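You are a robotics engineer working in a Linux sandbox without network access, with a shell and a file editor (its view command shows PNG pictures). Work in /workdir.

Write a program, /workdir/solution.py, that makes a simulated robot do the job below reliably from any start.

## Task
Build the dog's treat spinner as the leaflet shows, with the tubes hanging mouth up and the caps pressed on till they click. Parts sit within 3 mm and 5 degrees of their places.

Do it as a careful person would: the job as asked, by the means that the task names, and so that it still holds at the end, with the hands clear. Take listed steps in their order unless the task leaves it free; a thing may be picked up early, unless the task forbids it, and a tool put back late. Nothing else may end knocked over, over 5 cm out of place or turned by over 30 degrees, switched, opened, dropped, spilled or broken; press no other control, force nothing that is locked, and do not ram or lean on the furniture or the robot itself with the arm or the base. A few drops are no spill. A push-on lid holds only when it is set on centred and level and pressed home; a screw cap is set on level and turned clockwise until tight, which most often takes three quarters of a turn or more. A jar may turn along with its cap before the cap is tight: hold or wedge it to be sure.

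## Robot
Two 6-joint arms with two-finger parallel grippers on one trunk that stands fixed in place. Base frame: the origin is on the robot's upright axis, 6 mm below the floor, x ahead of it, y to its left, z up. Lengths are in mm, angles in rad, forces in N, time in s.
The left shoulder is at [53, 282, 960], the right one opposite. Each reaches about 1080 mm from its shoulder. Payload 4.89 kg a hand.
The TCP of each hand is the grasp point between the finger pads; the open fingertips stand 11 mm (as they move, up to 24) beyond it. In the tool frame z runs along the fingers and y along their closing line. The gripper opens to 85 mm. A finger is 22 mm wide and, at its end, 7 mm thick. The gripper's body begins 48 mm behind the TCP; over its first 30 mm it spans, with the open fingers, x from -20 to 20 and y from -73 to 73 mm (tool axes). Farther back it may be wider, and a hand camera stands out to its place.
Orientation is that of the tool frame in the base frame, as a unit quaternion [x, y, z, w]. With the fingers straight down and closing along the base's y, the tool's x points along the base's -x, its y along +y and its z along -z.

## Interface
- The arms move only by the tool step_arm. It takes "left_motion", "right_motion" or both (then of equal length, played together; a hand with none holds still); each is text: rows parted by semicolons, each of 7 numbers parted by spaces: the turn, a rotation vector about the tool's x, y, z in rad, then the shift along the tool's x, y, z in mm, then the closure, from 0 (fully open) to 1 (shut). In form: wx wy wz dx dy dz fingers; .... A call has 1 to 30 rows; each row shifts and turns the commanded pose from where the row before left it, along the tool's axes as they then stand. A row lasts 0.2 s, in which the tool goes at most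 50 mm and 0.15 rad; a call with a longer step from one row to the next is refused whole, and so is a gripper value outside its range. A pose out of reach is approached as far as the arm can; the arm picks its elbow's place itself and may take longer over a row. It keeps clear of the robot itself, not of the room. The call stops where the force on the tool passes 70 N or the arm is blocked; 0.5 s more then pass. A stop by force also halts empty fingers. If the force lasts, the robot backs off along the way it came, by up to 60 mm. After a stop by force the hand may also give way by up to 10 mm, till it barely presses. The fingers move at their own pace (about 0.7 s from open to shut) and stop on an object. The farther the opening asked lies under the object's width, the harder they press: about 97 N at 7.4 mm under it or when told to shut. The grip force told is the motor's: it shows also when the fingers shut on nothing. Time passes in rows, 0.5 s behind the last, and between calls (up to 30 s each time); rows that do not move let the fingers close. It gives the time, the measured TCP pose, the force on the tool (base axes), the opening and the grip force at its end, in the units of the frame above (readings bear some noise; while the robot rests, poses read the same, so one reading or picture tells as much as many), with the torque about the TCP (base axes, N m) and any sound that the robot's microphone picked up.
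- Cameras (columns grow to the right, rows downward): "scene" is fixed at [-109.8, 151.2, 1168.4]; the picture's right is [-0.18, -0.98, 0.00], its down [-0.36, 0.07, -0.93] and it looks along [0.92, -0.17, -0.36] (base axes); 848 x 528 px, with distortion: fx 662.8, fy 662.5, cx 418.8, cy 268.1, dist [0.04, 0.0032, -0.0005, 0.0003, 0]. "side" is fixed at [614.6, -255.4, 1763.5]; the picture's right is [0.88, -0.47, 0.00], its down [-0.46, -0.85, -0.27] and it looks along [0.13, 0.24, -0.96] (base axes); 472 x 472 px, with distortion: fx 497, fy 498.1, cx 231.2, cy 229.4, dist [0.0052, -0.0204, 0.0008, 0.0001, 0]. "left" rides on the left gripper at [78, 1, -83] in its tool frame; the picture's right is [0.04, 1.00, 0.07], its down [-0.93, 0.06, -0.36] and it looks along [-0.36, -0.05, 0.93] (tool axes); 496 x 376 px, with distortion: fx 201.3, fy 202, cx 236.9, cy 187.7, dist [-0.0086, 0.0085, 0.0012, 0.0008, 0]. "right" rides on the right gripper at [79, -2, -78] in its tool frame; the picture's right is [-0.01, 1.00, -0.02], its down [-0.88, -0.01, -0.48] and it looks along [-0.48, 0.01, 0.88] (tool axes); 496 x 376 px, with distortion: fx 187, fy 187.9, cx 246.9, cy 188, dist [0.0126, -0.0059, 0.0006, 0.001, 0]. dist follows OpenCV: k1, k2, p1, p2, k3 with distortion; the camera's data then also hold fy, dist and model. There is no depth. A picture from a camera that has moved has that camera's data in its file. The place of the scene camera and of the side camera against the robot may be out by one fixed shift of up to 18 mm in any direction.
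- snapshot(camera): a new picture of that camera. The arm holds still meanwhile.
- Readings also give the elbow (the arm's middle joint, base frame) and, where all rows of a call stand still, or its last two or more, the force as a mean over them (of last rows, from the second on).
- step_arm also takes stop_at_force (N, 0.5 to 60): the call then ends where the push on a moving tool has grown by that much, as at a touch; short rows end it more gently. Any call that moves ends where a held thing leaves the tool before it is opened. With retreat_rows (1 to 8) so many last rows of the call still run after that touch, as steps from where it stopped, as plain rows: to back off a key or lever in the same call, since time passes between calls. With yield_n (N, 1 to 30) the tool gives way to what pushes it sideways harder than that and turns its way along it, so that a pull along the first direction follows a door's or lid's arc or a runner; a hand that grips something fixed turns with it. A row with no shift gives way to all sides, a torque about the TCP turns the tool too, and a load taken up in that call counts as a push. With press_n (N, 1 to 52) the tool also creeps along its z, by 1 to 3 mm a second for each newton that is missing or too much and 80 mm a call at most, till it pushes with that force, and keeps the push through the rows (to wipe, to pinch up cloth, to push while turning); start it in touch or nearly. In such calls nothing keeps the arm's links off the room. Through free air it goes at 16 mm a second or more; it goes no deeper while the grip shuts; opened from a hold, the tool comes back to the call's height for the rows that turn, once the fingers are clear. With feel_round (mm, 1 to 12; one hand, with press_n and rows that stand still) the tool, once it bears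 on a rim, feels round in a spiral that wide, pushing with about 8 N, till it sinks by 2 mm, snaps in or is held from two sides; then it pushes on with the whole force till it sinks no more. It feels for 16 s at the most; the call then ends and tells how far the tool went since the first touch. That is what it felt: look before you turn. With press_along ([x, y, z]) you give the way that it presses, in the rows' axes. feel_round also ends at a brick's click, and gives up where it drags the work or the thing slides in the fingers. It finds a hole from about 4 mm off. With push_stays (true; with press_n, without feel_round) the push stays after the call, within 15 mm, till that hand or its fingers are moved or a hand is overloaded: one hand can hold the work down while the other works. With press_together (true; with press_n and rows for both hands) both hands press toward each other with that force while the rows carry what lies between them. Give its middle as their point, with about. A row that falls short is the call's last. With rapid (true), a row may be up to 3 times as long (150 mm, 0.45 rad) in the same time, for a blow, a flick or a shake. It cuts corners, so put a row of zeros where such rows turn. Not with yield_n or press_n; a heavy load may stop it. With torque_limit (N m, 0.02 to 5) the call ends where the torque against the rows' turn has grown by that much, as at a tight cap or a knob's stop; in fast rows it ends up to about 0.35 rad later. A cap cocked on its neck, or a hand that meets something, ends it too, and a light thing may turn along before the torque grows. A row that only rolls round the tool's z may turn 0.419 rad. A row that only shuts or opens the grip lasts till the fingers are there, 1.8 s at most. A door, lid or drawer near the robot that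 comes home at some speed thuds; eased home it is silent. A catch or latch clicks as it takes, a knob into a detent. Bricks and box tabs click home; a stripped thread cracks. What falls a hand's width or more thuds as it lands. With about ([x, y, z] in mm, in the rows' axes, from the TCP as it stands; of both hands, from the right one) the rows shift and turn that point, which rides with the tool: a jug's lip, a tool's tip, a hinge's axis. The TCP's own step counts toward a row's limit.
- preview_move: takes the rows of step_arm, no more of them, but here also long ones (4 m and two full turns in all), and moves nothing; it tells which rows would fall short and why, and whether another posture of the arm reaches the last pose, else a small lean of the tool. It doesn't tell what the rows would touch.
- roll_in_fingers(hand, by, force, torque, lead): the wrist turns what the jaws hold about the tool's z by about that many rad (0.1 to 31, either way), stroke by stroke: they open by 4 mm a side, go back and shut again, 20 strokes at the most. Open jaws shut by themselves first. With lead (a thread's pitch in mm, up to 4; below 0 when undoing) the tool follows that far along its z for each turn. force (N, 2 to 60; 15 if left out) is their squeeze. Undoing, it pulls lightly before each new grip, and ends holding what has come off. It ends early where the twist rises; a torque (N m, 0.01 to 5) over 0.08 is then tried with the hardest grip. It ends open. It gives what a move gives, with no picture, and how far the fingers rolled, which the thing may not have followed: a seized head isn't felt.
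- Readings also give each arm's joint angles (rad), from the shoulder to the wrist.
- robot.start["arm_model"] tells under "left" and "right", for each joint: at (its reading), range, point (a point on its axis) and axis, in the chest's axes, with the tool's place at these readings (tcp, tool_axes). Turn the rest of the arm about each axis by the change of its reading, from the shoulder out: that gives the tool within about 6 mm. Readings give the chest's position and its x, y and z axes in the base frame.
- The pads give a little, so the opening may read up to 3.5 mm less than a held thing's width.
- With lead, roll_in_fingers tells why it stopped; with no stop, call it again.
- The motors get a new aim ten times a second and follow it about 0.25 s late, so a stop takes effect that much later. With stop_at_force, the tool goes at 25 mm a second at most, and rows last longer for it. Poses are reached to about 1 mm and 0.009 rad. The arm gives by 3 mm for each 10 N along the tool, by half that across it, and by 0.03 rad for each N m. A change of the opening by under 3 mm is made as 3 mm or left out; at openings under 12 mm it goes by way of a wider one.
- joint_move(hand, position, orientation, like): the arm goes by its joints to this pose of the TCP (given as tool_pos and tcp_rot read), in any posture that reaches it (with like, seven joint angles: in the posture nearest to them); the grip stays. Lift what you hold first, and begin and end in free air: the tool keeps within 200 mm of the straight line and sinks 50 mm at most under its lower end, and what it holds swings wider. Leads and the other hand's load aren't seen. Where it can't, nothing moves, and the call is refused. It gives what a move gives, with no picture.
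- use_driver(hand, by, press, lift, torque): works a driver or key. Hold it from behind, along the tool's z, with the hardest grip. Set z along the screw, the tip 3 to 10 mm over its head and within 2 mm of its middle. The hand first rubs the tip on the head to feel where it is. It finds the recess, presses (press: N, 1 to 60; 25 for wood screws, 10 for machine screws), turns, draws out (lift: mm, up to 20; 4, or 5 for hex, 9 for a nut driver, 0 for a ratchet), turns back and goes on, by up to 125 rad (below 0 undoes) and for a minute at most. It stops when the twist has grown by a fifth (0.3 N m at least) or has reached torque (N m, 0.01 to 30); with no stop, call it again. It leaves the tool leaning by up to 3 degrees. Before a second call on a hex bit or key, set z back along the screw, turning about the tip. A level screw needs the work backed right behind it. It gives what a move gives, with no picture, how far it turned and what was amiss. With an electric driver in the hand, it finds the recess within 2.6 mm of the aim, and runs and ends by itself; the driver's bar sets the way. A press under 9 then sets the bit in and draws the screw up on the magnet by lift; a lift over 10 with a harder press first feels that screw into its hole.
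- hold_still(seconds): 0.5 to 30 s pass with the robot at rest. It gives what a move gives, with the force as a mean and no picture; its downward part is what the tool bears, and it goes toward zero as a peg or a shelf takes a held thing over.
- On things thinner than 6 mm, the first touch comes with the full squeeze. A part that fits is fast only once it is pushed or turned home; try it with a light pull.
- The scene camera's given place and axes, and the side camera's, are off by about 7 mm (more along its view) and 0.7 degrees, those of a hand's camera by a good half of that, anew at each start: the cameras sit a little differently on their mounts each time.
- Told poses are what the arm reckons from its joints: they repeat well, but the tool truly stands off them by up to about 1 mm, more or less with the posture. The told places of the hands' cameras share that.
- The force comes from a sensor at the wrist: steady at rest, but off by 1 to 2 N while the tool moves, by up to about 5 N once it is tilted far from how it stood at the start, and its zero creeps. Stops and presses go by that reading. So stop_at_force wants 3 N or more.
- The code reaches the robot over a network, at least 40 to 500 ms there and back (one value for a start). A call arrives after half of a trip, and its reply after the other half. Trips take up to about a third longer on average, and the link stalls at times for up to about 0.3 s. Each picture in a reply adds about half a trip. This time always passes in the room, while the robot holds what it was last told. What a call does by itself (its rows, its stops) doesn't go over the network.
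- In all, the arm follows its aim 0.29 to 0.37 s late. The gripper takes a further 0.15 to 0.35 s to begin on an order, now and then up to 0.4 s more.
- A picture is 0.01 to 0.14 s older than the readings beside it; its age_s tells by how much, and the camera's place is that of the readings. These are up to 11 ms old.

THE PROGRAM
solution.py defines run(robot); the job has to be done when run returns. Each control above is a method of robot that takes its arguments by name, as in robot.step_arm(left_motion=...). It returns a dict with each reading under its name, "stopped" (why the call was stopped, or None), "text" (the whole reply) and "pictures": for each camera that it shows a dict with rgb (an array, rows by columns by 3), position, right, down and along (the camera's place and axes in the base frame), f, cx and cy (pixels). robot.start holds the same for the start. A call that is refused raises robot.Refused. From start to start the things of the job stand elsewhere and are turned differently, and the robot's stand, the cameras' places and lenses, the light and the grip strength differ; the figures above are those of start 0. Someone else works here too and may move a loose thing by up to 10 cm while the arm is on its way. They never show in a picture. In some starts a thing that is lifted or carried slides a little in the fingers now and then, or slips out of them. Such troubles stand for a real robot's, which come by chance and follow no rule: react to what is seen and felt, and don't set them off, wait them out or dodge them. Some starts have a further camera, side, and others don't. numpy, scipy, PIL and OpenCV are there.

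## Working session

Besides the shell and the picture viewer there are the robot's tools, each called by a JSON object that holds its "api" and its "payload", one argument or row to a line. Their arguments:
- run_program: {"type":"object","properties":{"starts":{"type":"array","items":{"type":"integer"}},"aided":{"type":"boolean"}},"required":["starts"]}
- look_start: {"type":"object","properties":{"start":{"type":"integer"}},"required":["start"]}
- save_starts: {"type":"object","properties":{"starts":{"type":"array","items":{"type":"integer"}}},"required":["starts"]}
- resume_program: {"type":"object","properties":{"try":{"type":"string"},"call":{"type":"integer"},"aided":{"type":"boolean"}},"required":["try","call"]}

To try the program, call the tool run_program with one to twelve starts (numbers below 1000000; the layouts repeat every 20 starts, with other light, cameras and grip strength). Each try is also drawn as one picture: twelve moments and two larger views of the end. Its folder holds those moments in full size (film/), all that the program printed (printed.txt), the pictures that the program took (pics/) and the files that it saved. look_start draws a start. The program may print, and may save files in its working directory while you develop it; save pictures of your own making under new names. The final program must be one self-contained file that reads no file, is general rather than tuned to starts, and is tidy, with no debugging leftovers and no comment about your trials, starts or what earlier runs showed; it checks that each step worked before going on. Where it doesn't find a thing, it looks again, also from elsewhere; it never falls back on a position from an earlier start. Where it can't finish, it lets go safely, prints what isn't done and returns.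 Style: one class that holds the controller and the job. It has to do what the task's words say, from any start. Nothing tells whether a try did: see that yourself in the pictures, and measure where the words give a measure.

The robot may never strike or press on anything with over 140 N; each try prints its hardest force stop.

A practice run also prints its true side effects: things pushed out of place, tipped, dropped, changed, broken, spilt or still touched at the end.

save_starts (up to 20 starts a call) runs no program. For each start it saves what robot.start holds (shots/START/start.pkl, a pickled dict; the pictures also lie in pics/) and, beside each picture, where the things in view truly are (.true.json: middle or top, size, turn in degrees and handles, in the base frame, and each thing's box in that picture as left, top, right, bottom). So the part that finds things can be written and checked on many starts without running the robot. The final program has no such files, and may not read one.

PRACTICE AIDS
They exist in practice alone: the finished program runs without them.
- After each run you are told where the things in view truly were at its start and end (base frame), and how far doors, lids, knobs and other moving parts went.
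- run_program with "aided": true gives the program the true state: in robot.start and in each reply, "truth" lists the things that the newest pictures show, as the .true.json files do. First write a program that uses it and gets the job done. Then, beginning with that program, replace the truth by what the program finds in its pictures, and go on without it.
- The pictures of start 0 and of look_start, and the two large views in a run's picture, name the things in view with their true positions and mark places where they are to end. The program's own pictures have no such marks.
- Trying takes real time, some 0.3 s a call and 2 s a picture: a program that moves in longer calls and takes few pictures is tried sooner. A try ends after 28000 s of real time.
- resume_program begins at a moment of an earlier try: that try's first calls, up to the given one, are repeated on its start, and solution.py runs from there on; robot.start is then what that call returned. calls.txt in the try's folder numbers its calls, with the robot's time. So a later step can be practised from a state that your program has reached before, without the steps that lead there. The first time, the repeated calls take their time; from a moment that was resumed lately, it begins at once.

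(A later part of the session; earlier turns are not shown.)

```bash
cd /workdir; ls; ls dev; cat dev/build.sh; wc -l dev/*.py
```

```text
dev
mont.py
pics
runs
shots
solution.py
start0
sum.py
sum2.py
sum3.py
__pycache__
a_geom.py
b_vis.py
build.sh
c_ctl.py
collect2.py
collect_head.py
collect_tail.py
core.py
d_see.py
e_plan.py
ed.py
f_job.py
geo.py
lay.py
lib0.py
mc.py
off.py
rect0.py
resume.py
sheet.py
t1.py
t10.py
t11.py
t12.py
t13.py
t2.py
t3.py
t4.py
t5.py
t6.py
t7.py
t8.py
t9.py
z_log.py
#!/bin/bash
# build.sh [dev|final] [job file]
cd /workdir
JOB=${2:-"dev/e_plan.py dev/f_job.py"}
{ cat dev/a_geom.py; echo; echo; cat dev/b_vis.py; echo; echo; cat dev/c_ctl.py; for f in dev/d_see.py $JOB; do echo; cat $f; done; } | cat -s > /tmp/all.py
python3 - <<'PY'
import re
s=open('/tmp/all.py').read()
s=re.sub(r'\n\n(?=(def |class |@|# -----))','\n\n\n',s)
s=re.sub(r'(\n# -----[^\n]*)\n\n\n',r'\1\n\n',s)
open('/workdir/dev/core.py','w').write(s.rstrip()+'\n')
PY
if [ "$1" = final ]; then cp dev/core.py solution.py; elif [ "$1" = dev ]; then cat dev/core.py dev/z_log.py > solution.py; fi
python3 -m py_compile dev/core.py && wc -l dev/core.py
   230 dev/a_geom.py
   478 dev/b_vis.py
   194 dev/c_ctl.py
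    13 dev/collect2.py
     4 dev/collect_head.py
    32 dev/collect_tail.py
  1674 dev/core.py
   346 dev/d_see.py
   146 dev/e_plan.py
     4 dev/ed.py
   278 dev/f_job.py
    35 dev/geo.py
    37 dev/lay.py
    37 dev/lib0.py
    47 dev/mc.py
    69 dev/off.py
    19 dev/rect0.py
    14 dev/resume.py
    12 dev/sheet.py
    26 dev/t1.py
    24 dev/t10.py
    25 dev/t11.py
    19 dev/t12.py
    25 dev/t13.py
    20 dev/t2.py
    37 dev/t3.py
    16 dev/t4.py
    14 dev/t5.py
    13 dev/t6.py
    15 dev/t7.py
     7 dev/t8.py
    14 dev/t9.py
    29 dev/z_log.py
  3953 total
```

```bash
cd /workdir/dev; cat a_geom.py; cat c_ctl.py
```

```text
"""Builds the treat spinner: four posts into the base, three tubes into the forks, four caps on top.

Lengths are in mm, angles in rad, and a pose is a 4 x 4 matrix in the base frame.
"""
from contextlib import suppress
from functools import lru_cache
from itertools import combinations, permutations, product
from types import SimpleNamespace as Record

import cv2
import numpy as np
from scipy import ndimage
from scipy.spatial.transform import Rotation

DEG = np.pi / 180
X, Y, Z = np.eye(3)
DOWN = np.diag([-1.0, 1.0, -1.0])
HALF_TURN = np.diag([-1.0, -1.0, 1.0, 1.0])
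FLIP = np.diag([1.0, -1.0, -1.0, 1.0])

# The robot.
HANDS = ("left", "right")
SIDE = {"left": 1, "right": -1}
OTHER = {"left": "right", "right": "left"}
UPPER_ARM, FOREARM, WRIST_OFFSET, WRIST_LINK, HAND_LENGTH = 425.0, 392.2, 134.0, 100.0, 242.0
FULL_OPENING = 85.2
CAMERA_PLACE = np.array([80.0, 0.0, -81.0])
CAMERA_DOUBT = np.array([2.5, 2.5, 5, 0.4 * DEG, 0.4 * DEG, 0.4 * DEG, 0.008, 1, 1, 0.003])  # see correct_view
FINGER_GAP = {False: 6.0, True: 3.0}  # between an open finger and the part, usually and where it is snug
SQUEEZE = 14.0  # how far under a part's width the fingers are asked to go
TOUCH = 5.0  # N
MOST_STEPS, MOST_SETBACKS = 32, 14
FLIGHT_LEVEL = 145.0  # above the table; lower down the hands only move up and down
FREE_RAY = np.array([-0.19, 0.0, 0.98])  # the middle of what a hand's camera sees past the fingers

# The kit at scale 1. Its scale is measured at the start.
SIZE = {"base": np.array([310.0, 130.0, 33.0]), "post": np.array([18.0, 36.0, 110.0]),
        "tube": np.array([45.4, 45.4, 81.6]), "cap": np.array([24.7, 42.7, 18.0])}
PITCH = 80.05
SOCKET = np.array([18.7, 36.7, 20.0])
SLOT_WIDTH, SLOT_DEPTH = 9.0, 22.0
RIM_RADIUS, BORE_RADIUS = 21.1, 12.4
PIN_HEIGHT, PIN_RADIUS, PIN_REACH, BOSS_RADIUS, BOSS_REACH = 17.2, 3.8, 38.3, 7.7, 28.5
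CAP_OVERLAP, CAP_WALL = 8.0, 3.0
ENTRY = {"post": SOCKET[2], "tube": SLOT_DEPTH + BOSS_RADIUS - PIN_RADIUS, "cap": CAP_OVERLAP}  # way into the seat
LIFT = {"post": 45.0, "tube": 92.0, "cap": 35.0}  # straight up till the part is clear of its neighbours
TUBE_COLOURS = ("red", "yellow", "blue")
KIT = (*product(["tube"], TUBE_COLOURS), ("post", "wood"), ("cap", "green"))
SURE = {"post": 0.43, "tube": 0.42, "cap": 0.55}  # the share of its edges that shows a part to be there
HUES = {"wood": (-22, 62), "red": (-40, 18), "yellow": (31, 76), "green": (88, 168), "blue": (185, 250)}
FACES = {"post": (-X, X, Y, -Y, Z, -Z), "tube": (Z, Y, -Y, -Z), "cap": (Z, X, -X, Y, -Y, -Z)}  # can lie uppermost

# The leaflet's sheet: its slope, its drawings as (darkness, outline), and the view from above on it.
SHEET_SLOPE, SHEET_HEIGHT, SHEET_FOOT = 62 * DEG, 297.0, -96.0
DRAWINGS = [(1.0, [(75, 40), (197, 40), (197, 91), (75, 91)]),
            (0.9, [(-58, 61), (44, 33), (62, 52), (47, 86), (-43, 109), (-46, 79)]),
            (0.5, [(-192, 39), (-91, 13), (-72, 34), (-93, 66), (-173, 86)]),
            (1.0, [(-194, 197), (-175, 218), (-72, 194), (-88, 165), (-193, 188)]),
            (0.5, [(-58, 170), (42, 146), (61, 168), (-40, 192)]),
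            (0.55, [(77, 170), (177, 146), (196, 168), (170, 215), (105, 232)])]
HANDY = (-250, -390), (430, -150)  # corners of the stretch of table that both arms reach, in the leaflet's frame
PROPS = (312, 568, 730)  # where along the leaflet the props of the next stands are, roughly
PLAN_MIDDLE, PLAN_PITCH = np.array([136.0, 65.5, 0.0]), 31.7


# ---------------------------------------------------------------------------- geometry

def turn(vector):
    """The rotation matrix of a rotation vector."""
    return cv2.Rodrigues(np.asarray(vector, float))[0]


def turn_vector(rotation):
    return Rotation.from_matrix(rotation).as_rotvec()


def make_pose(position=(0, 0, 0), rotation=np.eye(3)):
    pose = np.eye(4)
    pose[:3, :3], pose[:3, 3] = rotation, position
    return pose


def inverse(pose):
    return make_pose(-pose[:3, :3].T @ pose[:3, 3], pose[:3, :3].T)


def shifted(pose, shift):
    moved = np.array(pose, float)
    moved[..., :3, 3] += shift
    return moved


def carry(pose, points):
    """Points given in a pose's frame, in the frame that the pose is given in."""
    return np.asarray(points, float) @ pose[:3, :3].T + pose[:3, 3]


def norm(vectors):
    return np.linalg.norm(vectors, axis=-1)


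def pose_gap(a, b):
    """The distance and the angle between two poses."""
    return norm(a[:3, 3] - b[:3, 3]), norm(turn_vector(a[:3, :3].T @ b[:3, :3]))


def hand_rotation(twist, swing=(0, 0, 0)):
    """Fingers down, twisted about the vertical, then swung by a level rotation vector."""
    return turn(swing) @ turn(twist * Z) @ DOWN


def twist_and_swing(rotation):
    axis = np.cross(-Z, rotation[:, 2])
    swing = axis / max(norm(axis), 1e-9) * np.arctan2(norm(axis), -rotation[2, 2])
    rest = turn(-swing) @ rotation @ DOWN
    return np.arctan2(rest[1, 0], rest[0, 0]), swing


def between(start, goal, stride=45.0, long_way=False):
    """Poses one row apart that lead from start to goal, the hand twisting the short or the long way."""
    twist0, swing0 = twist_and_swing(start[:3, :3])
    twist1, swing1 = twist_and_swing(goal[:3, :3])
    twist = (twist1 - twist0 + np.pi) % (2 * np.pi) - np.pi
    if long_way:
        twist -= np.copysign(2 * np.pi, twist)
    shift, swing = goal[:3, 3] - start[:3, 3], swing1 - swing0
    count = int(np.ceil(max(norm(shift) / stride, (abs(twist) + norm(swing)) / 0.145, 1)))
    return [make_pose(start[:3, 3] + t * shift, hand_rotation(twist0 + t * twist, swing0 + t * swing))
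            for t in np.arange(1, count + 1) / count]


def solid(pose, half, is_round=False):
    """A box, or a cylinder about its z."""
    return Record(pose=pose, half=np.asarray(half, float), is_round=is_round)


def block(frame, low, high):
    """The box between two corners given in a frame."""
    low, high = np.asarray(low, float), np.asarray(high, float)
    return solid(frame @ make_pose((low + high) / 2), (high - low) / 2)


def distance_to(body, points):
    """The signed distance of points from a solid."""
    local = (points - body.pose[:3, 3]) @ body.pose[:3, :3]
    x, y, z = (np.abs(local[..., i]) - body.half[i] for i in range(3))
    if body.is_round:
        x, y = np.hypot(local[..., 0], local[..., 1]) - body.half[0], -1e3
    outside = np.sqrt(np.maximum(x, 0) ** 2 + np.maximum(y, 0) ** 2 + np.maximum(z, 0) ** 2)
    return outside + np.minimum(np.maximum(np.maximum(x, y), z), 0)


def hides(body, eye, points, grow=0.0):
    """Which points a solid hides from the eye."""
    origin = (eye - body.pose[:3, 3]) @ body.pose[:3, :3]
    rays = (points - eye) @ body.pose[:3, :3] + 1e-9
    half = body.half + grow
    ends = np.stack([(-half - origin) / rays, (half - origin) / rays])
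    enter, leave = ends.min(0).max(1), ends.max(0).min(1)
    if body.is_round:
        a, b = (rays[:, :2] ** 2).sum(1), rays[:, :2] @ origin[:2]
        root = np.sqrt(np.maximum(b * b - a * (origin[:2] @ origin[:2] - half[0] ** 2), 0))
        enter, leave = np.maximum(enter, (-b - root) / a), np.minimum(leave, (root - b) / a)
    return (enter < leave) & (enter < 1) & (leave > 0)


# ---------------------------------------------------------------------------- the arm's shape

def nearer_hand(point):
    return "left" if point[1] > 0 else "right"


def fingertip(opening):
    """How far the fingertips stand beyond the TCP."""
    return np.interp(opening, [0, 18, 36, 48, 60, 72, 85], [23.6, 23.8, 22.6, 21.0, 18.5, 15.2, 10.4])


def hand_spheres(opening):
    """Rows of x, y, z and radius that fill the hand and its camera, in the tool frame."""
    inner, tip, knuckle = opening / 2, fingertip(opening), 40 + 0.15 * opening
    finger = [(x, inner + 3.5, tip - z, 3.8) for x in (-7.5, -2.5, 2.5, 7.5) for z in (3.8, 9, 15)]
    finger += [(x, inner + 3.5, tip - 1, 1) for x in (-10.3, 10.3)]
    finger += [(x, inner + 5.5, tip - z, 6) for x in (-7, 0, 7) for z in (22, 30, 37)]
    finger += [(x, inner + 11, tip - 48, 11) for x in (-8, 8)]
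    finger += [(x, (inner + 17 + knuckle) / 2, (tip - 112) / 2, 13) for x in (-6, 6)]
    finger += [(x, (inner + 17) / 2, -50, 11) for x in (-9, 9)]
    finger += [(0, knuckle, -68, 20), (0, 22, -70, 22), (0, 40, -90, 20)]
    body = [(0, 0, -70, 22), (0, 0, -105, 40), (88, 0, -98, 27), (58, 0, -118, 14), (-42, 0, -105, 19)]
    body += [(0, 0, -z, 44) for z in (130, 160, 190, 215)] + [(0, 0, -242, 52), (0, 0, -262, 52)]
    return np.array(finger + [(x, -y, z, r) for x, y, z, r in finger] + body, float)


def posture(hand, poses):
    """The arm's posture at tool poses: its links as spheres, its wrist's roll, and its strain.

    The strain is 0 well inside the working range and 1 at the limit of what the arm is asked to do.
    """
    side, tool_x, tool_z = SIDE[hand], poses[:, :3, 0], poses[:, :3, 2]
    root = np.array([60.0, 420.0 * side, 960.0])
    wrist = poses[:, :3, 3] - HAND_LENGTH * tool_z - root
    span = np.maximum(norm(wrist[:, :2]), WRIST_OFFSET)
    heading = np.arctan2(wrist[:, 1], wrist[:, 0]) + side * np.arcsin(WRIST_OFFSET / span)
    ahead = np.stack([np.cos(heading), np.sin(heading), 0 * heading], 1)
    across = np.cross(Z, ahead)
    pitch = np.arctan2(-(tool_z * ahead).sum(1), -tool_z[:, 2])
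    link = np.cos(pitch)[:, None] * ahead - np.sin(pitch)[:, None] * Z
    joint = wrist - WRIST_LINK * link
    forearm_end = joint + side * WRIST_OFFSET * across
    stretch = norm(forearm_end)
    bend = (UPPER_ARM ** 2 + stretch ** 2 - FOREARM ** 2) / (2 * UPPER_ARM * stretch)
    rise = np.arcsin(forearm_end[:, 2] / stretch) + np.arccos(np.clip(bend, -1, 1))
    elbow = UPPER_ARM * (np.cos(rise)[:, None] * ahead + np.sin(rise)[:, None] * Z)
    roll = np.arctan2((np.cross(-link, tool_x) * tool_z).sum(1), -(link * tool_x).sum(1))
    sway = np.arcsin(np.clip((tool_z * across).sum(1), -1, 1))
    strain = np.max([(stretch - 750) / 61, (330 - stretch) / 80, (np.abs(roll) - 2.4) / 0.48,
                     (np.abs(sway) / DEG - 55) / 17, (pitch / DEG - 45) / 20, (-pitch / DEG - 65) / 20,
                     0 * roll], 0)
    centres = [(wrist + joint) / 2, joint, (joint + forearm_end) / 2]
    centres += [forearm_end + t * (elbow - forearm_end) for t in np.linspace(0, 1, 8)]
    return Record(centres=np.stack(centres, 1) + root, radii=np.array([48, 58, 48] + [58] * 7 + [70]),
                  roll=roll, strain=strain)


def arm_spheres(hand, poses, spheres):
    """The centres and radii of the spheres that ride with the tool, followed by those of the arm."""
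    arm = posture(hand, poses)
    riding = spheres[:, :3] @ poses[:, :3, :3].transpose(0, 2, 1) + poses[:, None, :3, 3]
    return np.concatenate([riding, arm.centres], 1), np.concatenate([spheres[:, 3], arm.radii])


class Setback(Exception):
    """A step did not go as planned."""


class TreatSpinner:
    """The controller of both arms and the job that they do."""

    def __init__(self, robot):
        self.robot = robot
        self.readings = robot.start
        self.aim = {hand: self.tool(hand) for hand in HANDS}
        self.aim_known = {hand: False for hand in HANDS}
        self.closure = {hand: 0.0 for hand in HANDS}
        self.camera_mount = {hand: None for hand in HANDS}
        self.camera_fix = {hand: 0 * CAMERA_DOUBT for hand in HANDS}
        self.neutral = {hand: np.ones(3) for hand in HANDS}
        self.scale = 1.0
        self.table = 740.0
        self.table_end = -330.0
        self.leaflet = None
        self.base = None
        self.order = None
        self.loose = []
        self.clutter = []
        self.first_clutter = []
        self.fitted = []
        self.trying = None
        self.failed = []
        self.held = None
        self.place = None
        self.clicked = set()

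    # ------------------------------------------------------------------------ moving

    def tool(self, hand):
        rotation = Rotation.from_quat(self.readings[f"{hand}_tcp_rot"]).as_matrix()
        return make_pose(self.readings[f"{hand}_tool_pos"], rotation)

    def opening(self, hand):
        return self.readings[f"{hand}_grip_width"]

    def force(self, hand):
        return np.array(self.readings[f"{hand}_contact_force"])

    def play(self, hand, poses, **options):
        """Leads the hand through poses, a row each, and tells why it stopped early, if it did."""
        for first in range(0, len(poses), 30):
            rows = []
            for pose in poses[first:first + 30]:
                step = inverse(self.aim[hand]) @ pose
                row = [*turn_vector(step[:3, :3]), *step[:3, 3], self.closure[hand]]
                rows.append(" ".join(f"{value:.6f}" for value in row))
                self.aim[hand] = pose
            try:
                self.readings = self.robot.step_arm(**{f"{hand}_motion": "; ".join(rows)}, **options)
            except self.robot.Refused as refusal:
                self.aim[hand], self.aim_known[hand] = self.tool(hand), False
                raise Setback(f"a move was refused: {refusal}") from refusal
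            if any(word in str(self.readings.get("heard")) for word in ("snap", "click")):
                self.clicked.add(self.place)
            if self.readings["stopped"]:
                break
        disturbed = bool(self.readings["stopped"]) or "press_n" in options
        miss = inverse(self.aim[hand]) @ self.tool(hand)
        share = 0.5 if self.aim_known[hand] and not disturbed and norm(miss[:3, 3]) < 2 else 1.0
        self.aim[hand] = self.aim[hand] @ make_pose(share * miss[:3, 3], turn(share * turn_vector(miss[:3, :3])))
        self.aim_known[hand] = not disturbed
        if self.held and self.opening(self.held.hand) < self.held.width - 7:
            kind, self.held = self.held.part.kind, None
            raise Setback(f"a {kind} slipped out of the fingers")
        return self.readings["stopped"]

    def glide(self, hand, goal, stride=45.0, **options):
        """Moves straight to a pose."""
        return self.play(hand, between(self.aim[hand], goal, stride), **options)

    def set_opening(self, hand, opening):
        """Asks for an opening; the fingers go there with the next move."""
        self.closure[hand] = float(np.clip(1 - opening / FULL_OPENING, 0, 1))

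    def furniture(self, snug=False):
        """The table, the leaflet, the counter beyond the table's end and the stands in line with the leaflet.

        These stands show their open backs; with snug, the room under their sheets counts as free.
        """
        frame = self.leaflet
        return [block(frame, (-410, -490, -90), (1600, 500, 0)),
                block(sheet_of(frame), (-214, -10, -150), (214, SHEET_HEIGHT + 4, 3)),
                block(frame, (-2200, -210, -700), (self.table_end - 3, 700, 345)),
                block(frame, (-2200, -160, 0), (-750, 700, 600)),
                block(sheet_of(frame @ HALF_TURN), (-1500, -10, -22), (-205, SHEET_HEIGHT + 14, 30)) if snug else
                block(frame @ make_pose(-100 * Y, turn(-8 * DEG * X)), (205, 0, 0), (1500, 200, 276))]

    def solids(self, parts, skip=None):
        return [body for part in parts if part is not skip for body in solids_of(part, self.scale)]

    def obstacles(self):
        """What a travelling hand keeps clear of, wherever things may have been moved on the table."""
        layer = block(self.leaflet, (-400, -480, 0), (1600, 0, FLIGHT_LEVEL - 12))
        return self.furniture() + self.clutter + [layer]

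    def clearance(self, hand, poses, spheres, bodies, other_arm=True):
        """For each tool pose, the arm's least distance from the solids and the other arm."""
        centres, radii = arm_spheres(hand, np.asarray(poses), spheres)
        least = np.full(len(centres), 60.0)
        low, high = centres.min((0, 1)), centres.max((0, 1))
        for body in bodies:
            middle = body.pose[:3, 3]
            if norm(middle - np.clip(middle, low, high)) < norm(body.half) + 120:
                least = np.minimum(least, (distance_to(body, centres) - radii).min(1))
        if not other_arm:
            return least
        outline = np.array([(0, 0, -20, 60), (0, 0, -90, 78), (88, 0, -98, 30), (0, 0, -170, 55), (0, 0, -245, 65)])
        other, other_radii = arm_spheres(OTHER[hand], self.tool(OTHER[hand])[None], outline)
        thick = radii > 10
        apart = norm(centres[:, thick, None] - other[0]) - radii[thick, None] - other_radii
        return np.minimum(least, apart.min((1, 2)) - 15)

    def load_spheres(self, hand):
        """The spheres of the hand as it is, or is about to be, with what it holds."""
        spheres = hand_spheres(self.opening(hand))
        if self.held and self.held.hand == hand:
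            return np.vstack([spheres, part_spheres(self.held.part.kind, self.held.in_tool, self.scale)])
        asked = FULL_OPENING * (1 - self.closure[hand])
        return spheres if abs(asked - self.opening(hand)) < 3 else np.vstack([spheres, hand_spheres(asked)])

    def route(self, hand, goal):
        """The rows of a free way to a pose: straight if possible, else up, across and down."""
        start, spheres, bodies = self.aim[hand], self.load_spheres(hand), self.obstacles()
        at_start, at_goal = self.clearance(hand, [start, goal], spheres, bodies)
        back = -self.leaflet[:3, 1]
        detours = sorted(product((0, 15, 35, 70, 110, 160, 220), (0, 50, 100, 170, 280)), key=sum)
        for margin, detour, long_way in product((11, 5), [None] + detours, (False, True)):
            if detour is None:
                legs = [(start, goal, long_way)]
            else:
                level = max(start[2, 3], goal[2, 3]) + detour[0]
                out, home = (shifted(pose, (level - pose[2, 3]) * Z + detour[1] * back) for pose in (start, goal))
                legs = [(start, out, False), (out, home, long_way), (home, goal, False)]
            legs = [leg for leg in legs if leg[2] or sum(pose_gap(*leg[:2])) > 1e-3] or legs[:1]
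            way = np.array([start] + [pose for a, b, long in legs for pose in between(a, b, 20, long)])
            arm = posture(hand, way)
            if arm.strain.max() > max(1.0, arm.strain[0], arm.strain[-1]) + 0.04 or \
                    np.abs(np.diff(arm.roll)).max() > 0.6:
                continue
            eased = np.minimum(at_start + 0.1 * norm(way[:, :3, 3] - start[:3, 3]),
                               at_goal + 0.1 * norm(way[:, :3, 3] - goal[:3, 3])) - 3
            if np.all(self.clearance(hand, way, spheres, bodies) >= np.minimum(margin, eased)):
                return [pose for a, b, long in legs for pose in between(a, b, 45, long) + [b]][:-1]
        raise Setback(f"no free way for the {hand} hand")

    def travel(self, hand, goal):
        """Goes to a pose through free air."""
        stopped = self.play(hand, self.route(hand, goal))
        distance, angle = pose_gap(self.tool(hand), goal)
        if stopped or distance > 8 or angle > 4 * DEG:
            raise Setback(f"the {hand} hand fell short by {distance:.0f} mm ({stopped})")

    def travel_to_best(self, hand, poses, costs, margin):
        """Goes to the cheapest of the poses that is in reach and has this much room."""
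        poses = np.array(poses)
        strain = posture(hand, poses).strain
        ranked = [i for i in np.argsort(np.array(costs) + 0.3 * strain) if strain[i] < 0.9]
        spheres, bodies, failures = self.load_spheres(hand), self.obstacles(), 0
        for first in range(0, len(ranked), 40):
            batch = poses[ranked[first:first + 40]]
            for pose in batch[self.clearance(hand, batch, spheres, bodies) >= margin][:2]:
                try:
                    return self.travel(hand, pose)
                except Setback:
                    failures += 1
                    if failures > 4:
                        raise
        raise Setback(f"no room for the {hand} hand")

    def park(self, hand):
        """Takes the hand out of the other's way."""
        spots = [np.array([x, SIDE[hand] * y, self.table + z])
                 for x, y, z in product((330, 400, 470), (250, 330, 400, 470), (340, 420))]
        if min(norm(self.tool(hand)[:3, 3] - spot) for spot in spots) > 6:
            costs = [norm(spot - (400, SIDE[hand] * 470, self.table + 340)) / 100 for spot in spots]
            self.travel_to_best(hand, [make_pose(spot, DOWN) for spot in spots], costs, 45)

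    def face(self, hand, target, distance, twist=0.0, swing=(0, 0, 0)):
        """Points the hand's camera at a target, as near to the given distance and attitude as it can."""
        poses, costs = [], []
        for more_twist, lean_x, lean_y in product(np.arange(-90, 91, 30) * DEG, np.arange(-30, 31, 15) * DEG,
                                                  np.arange(-45, 16, 15) * DEG):
            rotation = hand_rotation(twist + more_twist, np.add(swing, (lean_x, lean_y, 0)))
            for farther in (0, 35, 80, 140):
                poses.append(make_pose(target - rotation @ (CAMERA_PLACE + (distance + farther) * FREE_RAY), rotation))
                costs.append(0.5 * abs(more_twist) + np.hypot(lean_x, lean_y) + farther / 160)
        self.travel_to_best(hand, poses, costs, 15)
```

```bash
cd /workdir/dev; cat e_plan.py; cat f_job.py
```

```text
    # ------------------------------------------------------------------------ planning

    def lowest_point(self, hand, pose):
        spheres = self.load_spheres(hand)
        return (carry(pose, spheres[:, :3])[:, 2] - spheres[:, 3]).min()

    def above(self, hand, pose):
        """The pose at flight level from which the hand goes down to a pose; drawn back where that eases it."""
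        spheres = self.load_spheres(hand)
        high = shifted(pose, max(self.table + FLIGHT_LEVEL - self.lowest_point(hand, pose), 35) * Z)
        backs = np.arange(0, 161, 10)
        poses = np.array([shifted(high, -back * self.leaflet[:3, 1]) for back in backs])
        costs = backs / 100 + 6 * ramp(posture(hand, poses).strain, 0.9, 1.3)
        costs += 8 * ramp(self.clearance(hand, poses, spheres, self.furniture(), False), 22, -22)
        halfway = (poses + shifted(pose, 45 * Z)) / 2
        costs += 2 * ramp(self.clearance(hand, halfway, spheres, self.solids(self.loose + self.assembly()), False), 6, -14)
        return poses[costs.argmin()]

    def rate_poses(self, hand, poses, width, lift, skip=None, snug=False):
        """How awkward it is to grip or let go at tool poses, and to lift from them; inf where it can't be done.

        With snug, the fingers open less and the margins are cut to the bone.
        """
        lean = np.arccos(np.clip(-poses[:, 2, 2], -1, 1)) / DEG
        closed = hand_spheres(width)
        spheres = np.vstack([hand_spheres(width and width + 2 * FINGER_GAP[snug]), closed[closed[:, 3] < 4]])
        strain = np.maximum(posture(hand, poses).strain, posture(hand, shifted(poses, lift * Z)).strain)
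        costs = 0.8 * strain ** 2 + 0.5 * (lean / 45) ** 2
        costs[(lean > 62 + 12 * snug) | (strain > 0.95 + 0.08 * snug)] = np.inf
        for pose in self.failed:
            costs += 3 * ramp(norm((poses - pose)[:, :3, 3]) / 40 + norm((poses - pose)[:, :3, :3]).max(1), 1.2, 0)
        table, *stands = self.furniture(snug)
        for bodies, least, ample, weight in (([table], 1.2 - snug, 2.2, 0.5), (stands, 5 - 3 * snug, 25, 0.5),
                                             (self.solids(self.assembly()), 1.5 - 2 * snug, 6, 0.5),
                                             (self.solids(self.loose, skip), 1 - 2 * snug, 6, 0.5),
                                             (self.clutter, -12, 8, 2.5)):
            rest = np.isfinite(costs)
            if rest.any():
                room = self.clearance(hand, poses[rest], spheres, bodies, other_arm=False)
                costs[rest] += np.where(room < least, np.inf, (weight + snug) * ramp(room, ample, least))
        return costs

    def rate_holds(self, hand, part, poses, grips, width, snug):
        """The same for grips on a part at poses; the open fingers must not catch on it as they come or go."""
        poses, grips = np.broadcast_arrays(poses, grips)
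        costs = self.rate_poses(hand, poses @ grips, width, LIFT[part.kind], part, snug)
        rest = np.isfinite(costs)
        room, back = way_out(part.kind, self.scale, poses[rest], grips[rest], width + 2 * FINGER_GAP[snug])
        costs[rest] += np.where(room < 1.5 - 2 * snug, np.inf, ramp(room, 3, 0) + back / 100)
        return costs

    def before(self, kind, pose, grip, opening):
        """The tool pose from which the open fingers slide on to a grip; often that of the grip itself."""
        _, back = way_out(kind, self.scale, pose[None], grip[None], opening)
        return pose @ grip @ make_pose(-back[0] * Z)

    def rate_grips(self, part, pose, chosen=True, snug=False):
        """For both hands and all grips, or the chosen ones, how awkward it is to hold a part at a pose."""
        grips = grips_of(part.kind, self.scale)
        costs = np.full((2, len(grips.poses)), np.inf)
        chosen = np.broadcast_to(chosen, costs.shape) & ((pose @ grips.poses)[:, 2, 2] < -0.4)
        for (row, hand), width in product(enumerate(HANDS), set(grips.widths)):
            some = chosen[row] & (grips.widths == width)
            if some.any():
                costs[row, some] = self.rate_holds(hand, part, pose, grips.poses[some], width, snug)
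        return costs + grips.costs / 2

    def rate_mounting(self, part, place):
        """The same for a part in its place in the spinner, either way round; the camera should see under it."""
        ratings = []
        for pose in (self.seat(*place), self.seat(*place) @ HALF_TURN):
            camera_rise = (pose @ grips_of(part.kind, self.scale).poses)[:, 2, 0]
            ratings.append(self.rate_grips(part, pose) + 1.2 * np.maximum(camera_rise, 0))
        return np.minimum(*ratings)

    def free_poses(self, part, faces):
        """For one free spot of the table after another, the handiest first, the poses of a part laid there."""
        spots = grid_over(self.leaflet, *HANDY, 20).reshape(-1, 3)
        bodies = self.solids(self.loose + [self.base], part) + self.clutter
        room = np.min([distance_to(body, spots + 9 * Z) for body in bodies], 0)
        room -= self.scale * {"post": 58, "tube": 50, "cap": 25}[part.kind]
        costs = norm(spots[:, :2] - (600, 0.4 * part.pose[1, 3])) - 4 * np.minimum(room, 35)
        costs[room < 8] = np.inf
        while np.isfinite(costs.min()):
            spot = spots[costs.argmin()]
            costs[norm(spots - spot) < 75] = np.inf
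            yield np.array([resting_pose(part.kind, face, spot, yaw * DEG, self.scale)
                            for face in faces for yaw in range(0, 360, 20)])

    def plan(self, parts, place, snug):
        """The best way to bring one of the parts to a place: straight, or by way of a layover on the table."""
        def choose(costs, layover=None):
            grips, (row, index) = grips_of(part.kind, self.scale), np.unravel_index(costs.argmin(), costs.shape)
            return Record(part=part, hand=HANDS[row], grip=grips.poses[index], width=grips.widths[index], snug=snug,
                          cost=costs.min(), layover=layover) if costs.min() < best.cost else best

        best = Record(cost=np.inf)
        ratings = [(part, self.rate_grips(part, part.pose, snug=snug), self.rate_mounting(part, place))
                   for part in parts]
        for part, taking, mounting in ratings:
            best = choose(taking + mounting)
        for part, taking, mounting in sorted(ratings, key=lambda rating: rating[1].min()):
            up = part.pose[2, :3]
            faces = [face for face in FACES[part.kind]
                     if face @ up > -0.5 and (not face[2] if part.kind == "post" else face[2] > up[2] - 0.7)]
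            for number, poses in enumerate(self.free_poses(part, faces)):
                if best.cost <= taking.min() + mounting.min() + 2 or (number > 1 and best.cost < 10 * number - 10):
                    break
                for pose in poses:
                    there = self.rate_grips(part, pose, np.isfinite(taking))
                    if np.isfinite(there).any():
                        onward = (self.rate_grips(part, pose, np.isfinite(mounting)) + mounting).min()
                        best = choose(taking + there + min(onward, 12 - 5 * pose[2, 2] + pose[0, 2]) + 1, pose)
        return best if np.isfinite(best.cost) else None

    def plan_push(self, part):
        """A way to push a part that can't be gripped into the open: the hand, its first pose and its shift."""
        spheres = part_spheres(part.kind, part.pose, self.scale)
        bodies = self.solids(self.loose + self.assembly(), part) + self.clutter + self.furniture(True)[1:]
        handy, lengths, pushes = block(self.leaflet, (*HANDY[0], 0), (*HANDY[1], 200)), np.arange(0, 201, 10), []
        for way in (turn(angle * DEG * Z) @ X for angle in range(0, 360, 6)):
            points = spheres[:, :3] + lengths[:, None, None] * way
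            room = np.min([distance_to(body, points) - spheres[:, 3] for body in bodies], (0, 2))
            squeeze = np.maximum.accumulate(np.maximum(min(room[0], 0) - room, 0))
            middles = points.mean(1)
            astray = np.maximum(distance_to(handy, middles), 0) + np.maximum(middles[:, 0] - 820, 0)
            costs = 4 * squeeze + astray / 2 + lengths / 8 - np.minimum(room, 25)
            costs[(lengths < 40) | (astray > astray[0] + 3) | (squeeze > 25)] = np.inf
            if np.isfinite(costs.min()):
                pushes.append((costs.min(), lengths[costs.argmin()], way))
        rotations = np.array([hand_rotation(twist * DEG, (x * DEG, y * DEG, 0)) for twist, x, y
                              in product(range(0, 360, 20), range(-40, 41, 20), range(-54, 37, 18))])
        drop = np.abs(rotations[:, 2, :2]) @ (11, 7)
        for _, length, way in sorted(pushes, key=lambda push: push[0]):
            line = part.pose[:3, 3] - np.arange(90)[:, None] * way
            behind = line[np.min([distance_to(body, line) for body in solids_of(part, self.scale)], 0) > 16][0]
            behind[2] = max(self.table + 4, part.pose[2, 3] - 12)
            poses = np.array([make_pose(behind + rise * Z - fingertip(0) * rotation[:, 2], rotation)
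                              for rotation, rise in zip(rotations, drop)])
            costs = np.array([sum(self.rate_poses(hand, shifted(poses, t * length * way), 0, 45, part if t else None, True)
                                  for t in (0, 0.25, 0.5, 0.75, 1)) for hand in HANDS])
            costs -= 3 * np.abs(rotations[:, :, 1] @ way)
            if np.isfinite(costs.min()):
                row, index = np.unravel_index(costs.argmin(), costs.shape)
                return HANDS[row], poses[index], (length + 8) * way
        raise Setback(f"a {part.kind} lies where no hand gets at it")
    # ------------------------------------------------------------------------ handling

    def lower(self, hand, goal, stride=5.0):
        """Goes down to a pose, unless the hand touches something first; tells how much is left of the way."""
        self.glide(hand, goal, stride, stop_at_force=TOUCH)
        return norm(self.tool(hand)[:3, 3] - goal[:3, 3])

    def rise(self, hand, lift):
        """Goes straight up, and on to flight level."""
        clear = shifted(self.aim[hand], lift * Z)
        high = self.above(hand, self.aim[hand])
        way = between(self.aim[hand], clear, 12)
        self.play(hand, way + between(clear, high, 25) if high[2, 3] > clear[2, 3] else way)

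    def move_fingers(self, hand, opening):
        self.set_opening(hand, opening)
        self.play(hand, [self.aim[hand]] * 2)

    def pick(self, plan):
        """Takes up a loose part, unless a closer look on the way down shows it to lie the other way round."""
        hand, part, opening = plan.hand, plan.part, plan.width + 2 * FINGER_GAP[plan.snug]
        before = inverse(part.pose) @ self.before(part.kind, part.pose, plan.grip, opening)
        self.trying = part.pose @ plan.grip
        self.park(OTHER[hand])
        self.move_fingers(hand, opening)
        self.travel(hand, self.above(hand, part.pose @ before))
        for height, stride in ((min(LIFT[part.kind], 60), 5), (0, 3)):
            if not self.locate(part, self.look(hand)):
                return self.rise(hand, 35)
            if self.lower(hand, shifted(part.pose @ before, height * Z), stride) > 4:
                raise Setback(f"something is in the way over a {part.kind}")
        if pose_gap(before, plan.grip)[0] > 1 and self.lower(hand, part.pose @ plan.grip, 3) > 4:
            raise Setback(f"something is in the way beside a {part.kind}")
        self.move_fingers(hand, plan.width - SQUEEZE)
        if not -5 < self.opening(hand) - plan.width < 2.5:
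            raise Setback(f"the fingers missed a {part.kind}")
        view = self.look(hand)
        miss = inverse(view.tool) @ part.pose @ plan.grip
        centred = make_pose(miss[:3, 3] * (X + Z), turn(turn_vector(miss[:3, :3]) * Y))
        part.pose = view.tool @ centred @ inverse(plan.grip)
        self.locate(part, view, gripped=True)
        self.loose = [other for other in self.loose if other is not part]
        self.held = Record(hand=hand, part=part, width=plan.width, in_tool=inverse(view.tool) @ part.pose)
        self.held.seen = self.fit_held(view, self.held.in_tool, 1.5)
        self.rise(hand, LIFT[part.kind])

    def let_go(self):
        """Opens the fingers and takes them away from the part."""
        held, self.held = self.held, None
        hand, kind, opening = held.hand, held.part.kind, held.width + 2 * FINGER_GAP[False]
        self.move_fingers(hand, opening)
        before = self.before(kind, self.aim[hand] @ held.in_tool, inverse(held.in_tool), opening)
        if pose_gap(before, self.aim[hand])[0] > 1:
            self.glide(hand, before, 5)
        self.rise(hand, LIFT[kind])

    def lay_down(self, pose):
        """Sets the held part on the table."""
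        hand, part = self.held.hand, self.held.part
        self.trying = pose @ inverse(self.held.in_tool)
        self.travel(hand, self.above(hand, self.trying))
        self.locate_held(self.look(hand))
        goal = pose @ inverse(self.held.in_tool)
        if self.lower(hand, shifted(goal, 8 * Z)) > 4 or self.lower(hand, shifted(goal, -Z), 1.5) > 6:
            raise Setback(f"something is in the way under a {part.kind}")
        part.pose = pose
        self.loose.append(part)
        self.let_go()

    def push(self, part):
        """Pushes a part into the open with the shut fingers."""
        hand, self.trying, shift = self.plan_push(part)
        self.park(OTHER[hand])
        self.move_fingers(hand, 0)
        self.travel(hand, self.above(hand, self.trying))
        if all(self.lower(hand, shifted(self.trying, height * Z)) < 4 for height in (50, 0)):
            self.glide(hand, shifted(self.aim[hand], shift), 5, stop_at_force=TOUCH)

    def mounting_pose(self, place):
        """The tool pose that puts the held part in its place."""
        held = self.held
        seats, grip = np.array([self.seat(*place), self.seat(*place) @ HALF_TURN]), inverse(held.in_tool)
        poses = seats @ grip
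        costs = self.rate_holds(held.hand, held.part, seats, grip, held.width, True) + 1.2 * poses[:, 2, 0].clip(0)
        if not np.isfinite(costs.min()):
            raise Setback(f"a {place[0]} can't be mounted as it is held")
        return poses[np.argmin(costs + [0.05 * pose_gap(pose, self.aim[held.hand])[1] for pose in poses])]

    def line_up(self, place):
        """Brings the held part just over its place, checking the base and the hold on the way."""
        hand, kind, confirmed = self.held.hand, place[0], False
        for _ in range(5):
            self.trying = self.mounting_pose(place)
            self.travel(hand, self.above(hand, self.trying))
            self.locate_held(self.look(hand))
            goal = self.mounting_pose(place)
            self.travel(hand, self.above(hand, goal))
            free = all(self.lower(hand, shifted(goal, height * Z)) < 4 for height in (LIFT[kind], ENTRY[kind] + 7))
            view = self.look(hand)
            self.locate_held(view)
            in_place = free and (self.track_base([view]) or confirmed)
            distance, angle = pose_gap(goal, self.mounting_pose(place))
            if in_place and distance < 6 and angle < 5 * DEG:
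                return self.mounting_pose(place)
            self.rise(hand, LIFT[kind] - ENTRY[kind])
            if not in_place:
                former = self.base.pose
                if not self.locate_base(self.circle(hand, former[:3, 3], 3)):
                    raise Setback("the base is not to be seen")
                confirmed = pose_gap(former, self.base.pose)[0] < 3
        raise Setback(f"the way to the place of a {kind} is not free")

    def insert(self, place):
        """Lowers the held part into its place, feeling for it if it lands on the rim."""
        hand, kind = self.held.hand, place[0]
        for _ in range(2):
            goal = self.line_up(place)
            self.clicked.discard(place)
            self.glide(hand, shifted(goal, (ENTRY[kind] + 4) * Z))
            for feeling in (False, True):
                if feeling:
                    self.play(hand, [self.aim[hand]] * 6, press_n=10, feel_round=4,
                              press_along=(-self.aim[hand][2, :3]).tolist())
                self.lower(hand, shifted(self.aim[hand], (goal[2, 3] - 2 - self.aim[hand][2, 3]) * Z), 1.2)
                left = self.tool(hand)[2, 3] - goal[2, 3]
                note("   insert", place, feeling, np.round(self.base.pose[:3, :3].T @ (self.tool(hand) - goal)[:3, 3], 1), self.force(hand), place in self.clicked)
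                if place in self.clicked or left < min(ENTRY[kind] - 2.5, 8):
                    return
            self.rise(hand, LIFT[kind])
        raise Setback(f"a {kind} did not go into its place")

    def press(self, place):
        """Presses a cap home from above with the shut fingers, harder each time till it clicks."""
        top = carry(self.seat(*place), SIZE["cap"] * self.scale * Z / 2)
        poses = []
        for twist, lean in product(range(-180, 180, 15), range(-50, 51, 10)):
            rotation = hand_rotation(twist * DEG) @ turn(lean * DEG * Y)
            corner = (-11 * np.sign(round(rotation[2, 0], 2)), 0, fingertip(0))
            poses.append(make_pose(top - rotation @ corner, rotation))
        costs = np.array([self.rate_poses(hand, shifted(poses, 6 * Z), 0, 20) for hand in HANDS])
        costs += [[norm(self.aim[hand][:3, 3] - top) / 1000 + 0.05 * pose_gap(pose, self.aim[hand])[1]
                   for pose in poses] for hand in HANDS]
        if not np.isfinite(costs.min()):
            raise Setback("a cap is out of reach")
        row, index = np.unravel_index(costs.argmin(), costs.shape)
        hand, on_base = HANDS[row], inverse(self.base.pose) @ poses[index]
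        self.trying = poses[index]
        self.park(OTHER[hand])
        self.move_fingers(hand, 0)
        self.travel(hand, self.above(hand, poses[index]))
        for height in (40, 12):
            seen = self.track_base([self.look(hand)])
            if self.lower(hand, shifted(self.base.pose @ on_base, height * Z)) > 4:
                raise Setback("something is in the way over a cap")
        if not seen and not self.track_base([self.look(hand)]):
            raise Setback("the cap to be pressed is not where it was")
        goal = self.base.pose @ on_base
        for push in (30, 56):
            if place not in self.clicked:
                self.glide(hand, shifted(goal, -(3 + 0.5 * push) * Z), 1.2, stop_at_force=push)
                note("   press", push, place in self.clicked, bool(self.readings["stopped"]), self.force(hand), np.round((self.tool(hand) - goal)[:3, 3], 1))
                self.glide(hand, shifted(self.aim[hand], (10 + 0.4 * abs(self.force(hand)[2])) * Z), 6)
        self.rise(hand, 20)
        if place not in self.clicked:
            raise Setback("a cap did not click")

    # ------------------------------------------------------------------------ the job

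    def places(self):
        """All places in the leaflet's order. The posts go in toward the left arm, which then leans over empty sockets."""
        sockets = sorted(range(4), key=lambda index: index * self.base.pose[:2, 0] @ (-0.3, 1))
        return [*product(["post"], sockets), *product(["tube"], range(3)), *product(["cap"], range(4))]

    def mount(self, place):
        """Brings a part to a place, or a step nearer to it. A part that has fallen on the spinner comes first."""
        wanted, spinner = self.seated(*place), self.solids(self.assembly())
        parts = [part for part in self.loose if (part.kind, part.colour) == (wanted.kind, wanted.colour)]
        if not parts:
            raise Setback(f"no {wanted.colour} {wanted.kind} is to be seen")
        parts = [part for part in parts if part.pose[2, 3] > self.table + 22
                 and min(distance_to(body, part.pose[:3, 3]) for body in spinner) < 25] or parts
        plan = self.plan(parts, place, snug=False) or self.plan(parts, place, snug=True)
        if not plan:
            self.push(parts[0])
            raise Setback(f"a {wanted.kind} had to be pushed into the open")
        note(place, plan.hand, round(plan.cost, 1), plan.layover is not None, plan.snug, self.readings["t"])
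        self.pick(plan)
        if self.held and plan.layover is not None:
            self.lay_down(plan.layover)
        elif self.held:
            self.insert(place)
            self.fitted.append(place)
            self.let_go()
            if not self.is_seated(place, [self.look(plan.hand)]):
                raise Setback(f"a {wanted.kind} does not seem to sit right")

    def put_aside(self):
        """Lays the held part on a free spot of the table."""
        held = self.held
        self.locate_held(self.look(held.hand))
        for poses in self.free_poses(held.part, FACES[held.part.kind]):
            costs = self.rate_holds(held.hand, held.part, poses, inverse(held.in_tool), held.width, True)
            if np.isfinite(costs.min()):
                return self.lay_down(poses[np.argmin(costs + np.arange(len(costs)) // 18)])
        raise Setback(f"there is no free spot for a {held.part.kind}")

    def free_hands(self):
        """Lifts the hands out of the work and empties them."""
        for hand in HANDS:
            depth = self.table + FLIGHT_LEVEL - self.lowest_point(hand, self.aim[hand])
            if depth < 5:
                continue
            if not self.held and self.opening(hand) > 3:
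                self.move_fingers(hand, self.opening(hand) + 6)
                self.lower(hand, self.aim[hand] @ make_pose(-30 * Z))
            self.rise(hand, min(depth, 90))
        if self.held:
            self.put_aside()

    def undone(self):
        """The places that are empty or whose cap has not clicked."""
        return [place for place in self.places()
                if place not in self.fitted or (place[0] == "cap" and place not in self.clicked)]

    def work(self, setbacks):
        """Goes on with the job from whatever state it is in, till it is done and checked."""
        if self.order is None:
            self.calibrate()
        else:
            self.free_hands()
            self.scan(aside=(0, 30, -30)[setbacks % 3])
        for _ in range(MOST_STEPS):
            if not self.undone():
                self.inspect()
            if not self.undone():
                return self.withdraw()
            self.place = self.undone()[0]
            if self.place in self.fitted:
                self.press(self.place)
            else:
                self.mount(self.place)
            self.trying = None
        raise Setback("the work does not get on")

    def withdraw(self):
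        """Takes both hands away from the table, as far as there is room."""
        for hand in HANDS:
            with suppress(Setback):
                self.park(hand)

    def give_up(self):
        """Lets go safely, takes the hands away and says what is left to do."""
        with suppress(Setback):
            self.free_hands()
        with suppress(Setback):
            if self.held:
                self.lower(self.held.hand, shifted(self.aim[self.held.hand], -400 * Z))
                self.let_go()
        self.withdraw()
        print("Not done:", ", ".join(f"{kind} {index + 1}" for kind, index in self.undone()) or "the last check")

    def build(self):
        for setbacks in range(MOST_SETBACKS):
            try:
                self.work(setbacks)
                return print("The spinner is built.")
            except Setback as setback:
                print(f"Setback: {setback}.")
                note("SETBACK", setback, self.readings["t"])
                self.failed += [] if self.trying is None else [self.trying]
                self.trying = None
        if self.order is None:
            return print("Not done: no part is mounted.")
        self.give_up()


def run(robot):
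    TreatSpinner(robot).build()
```

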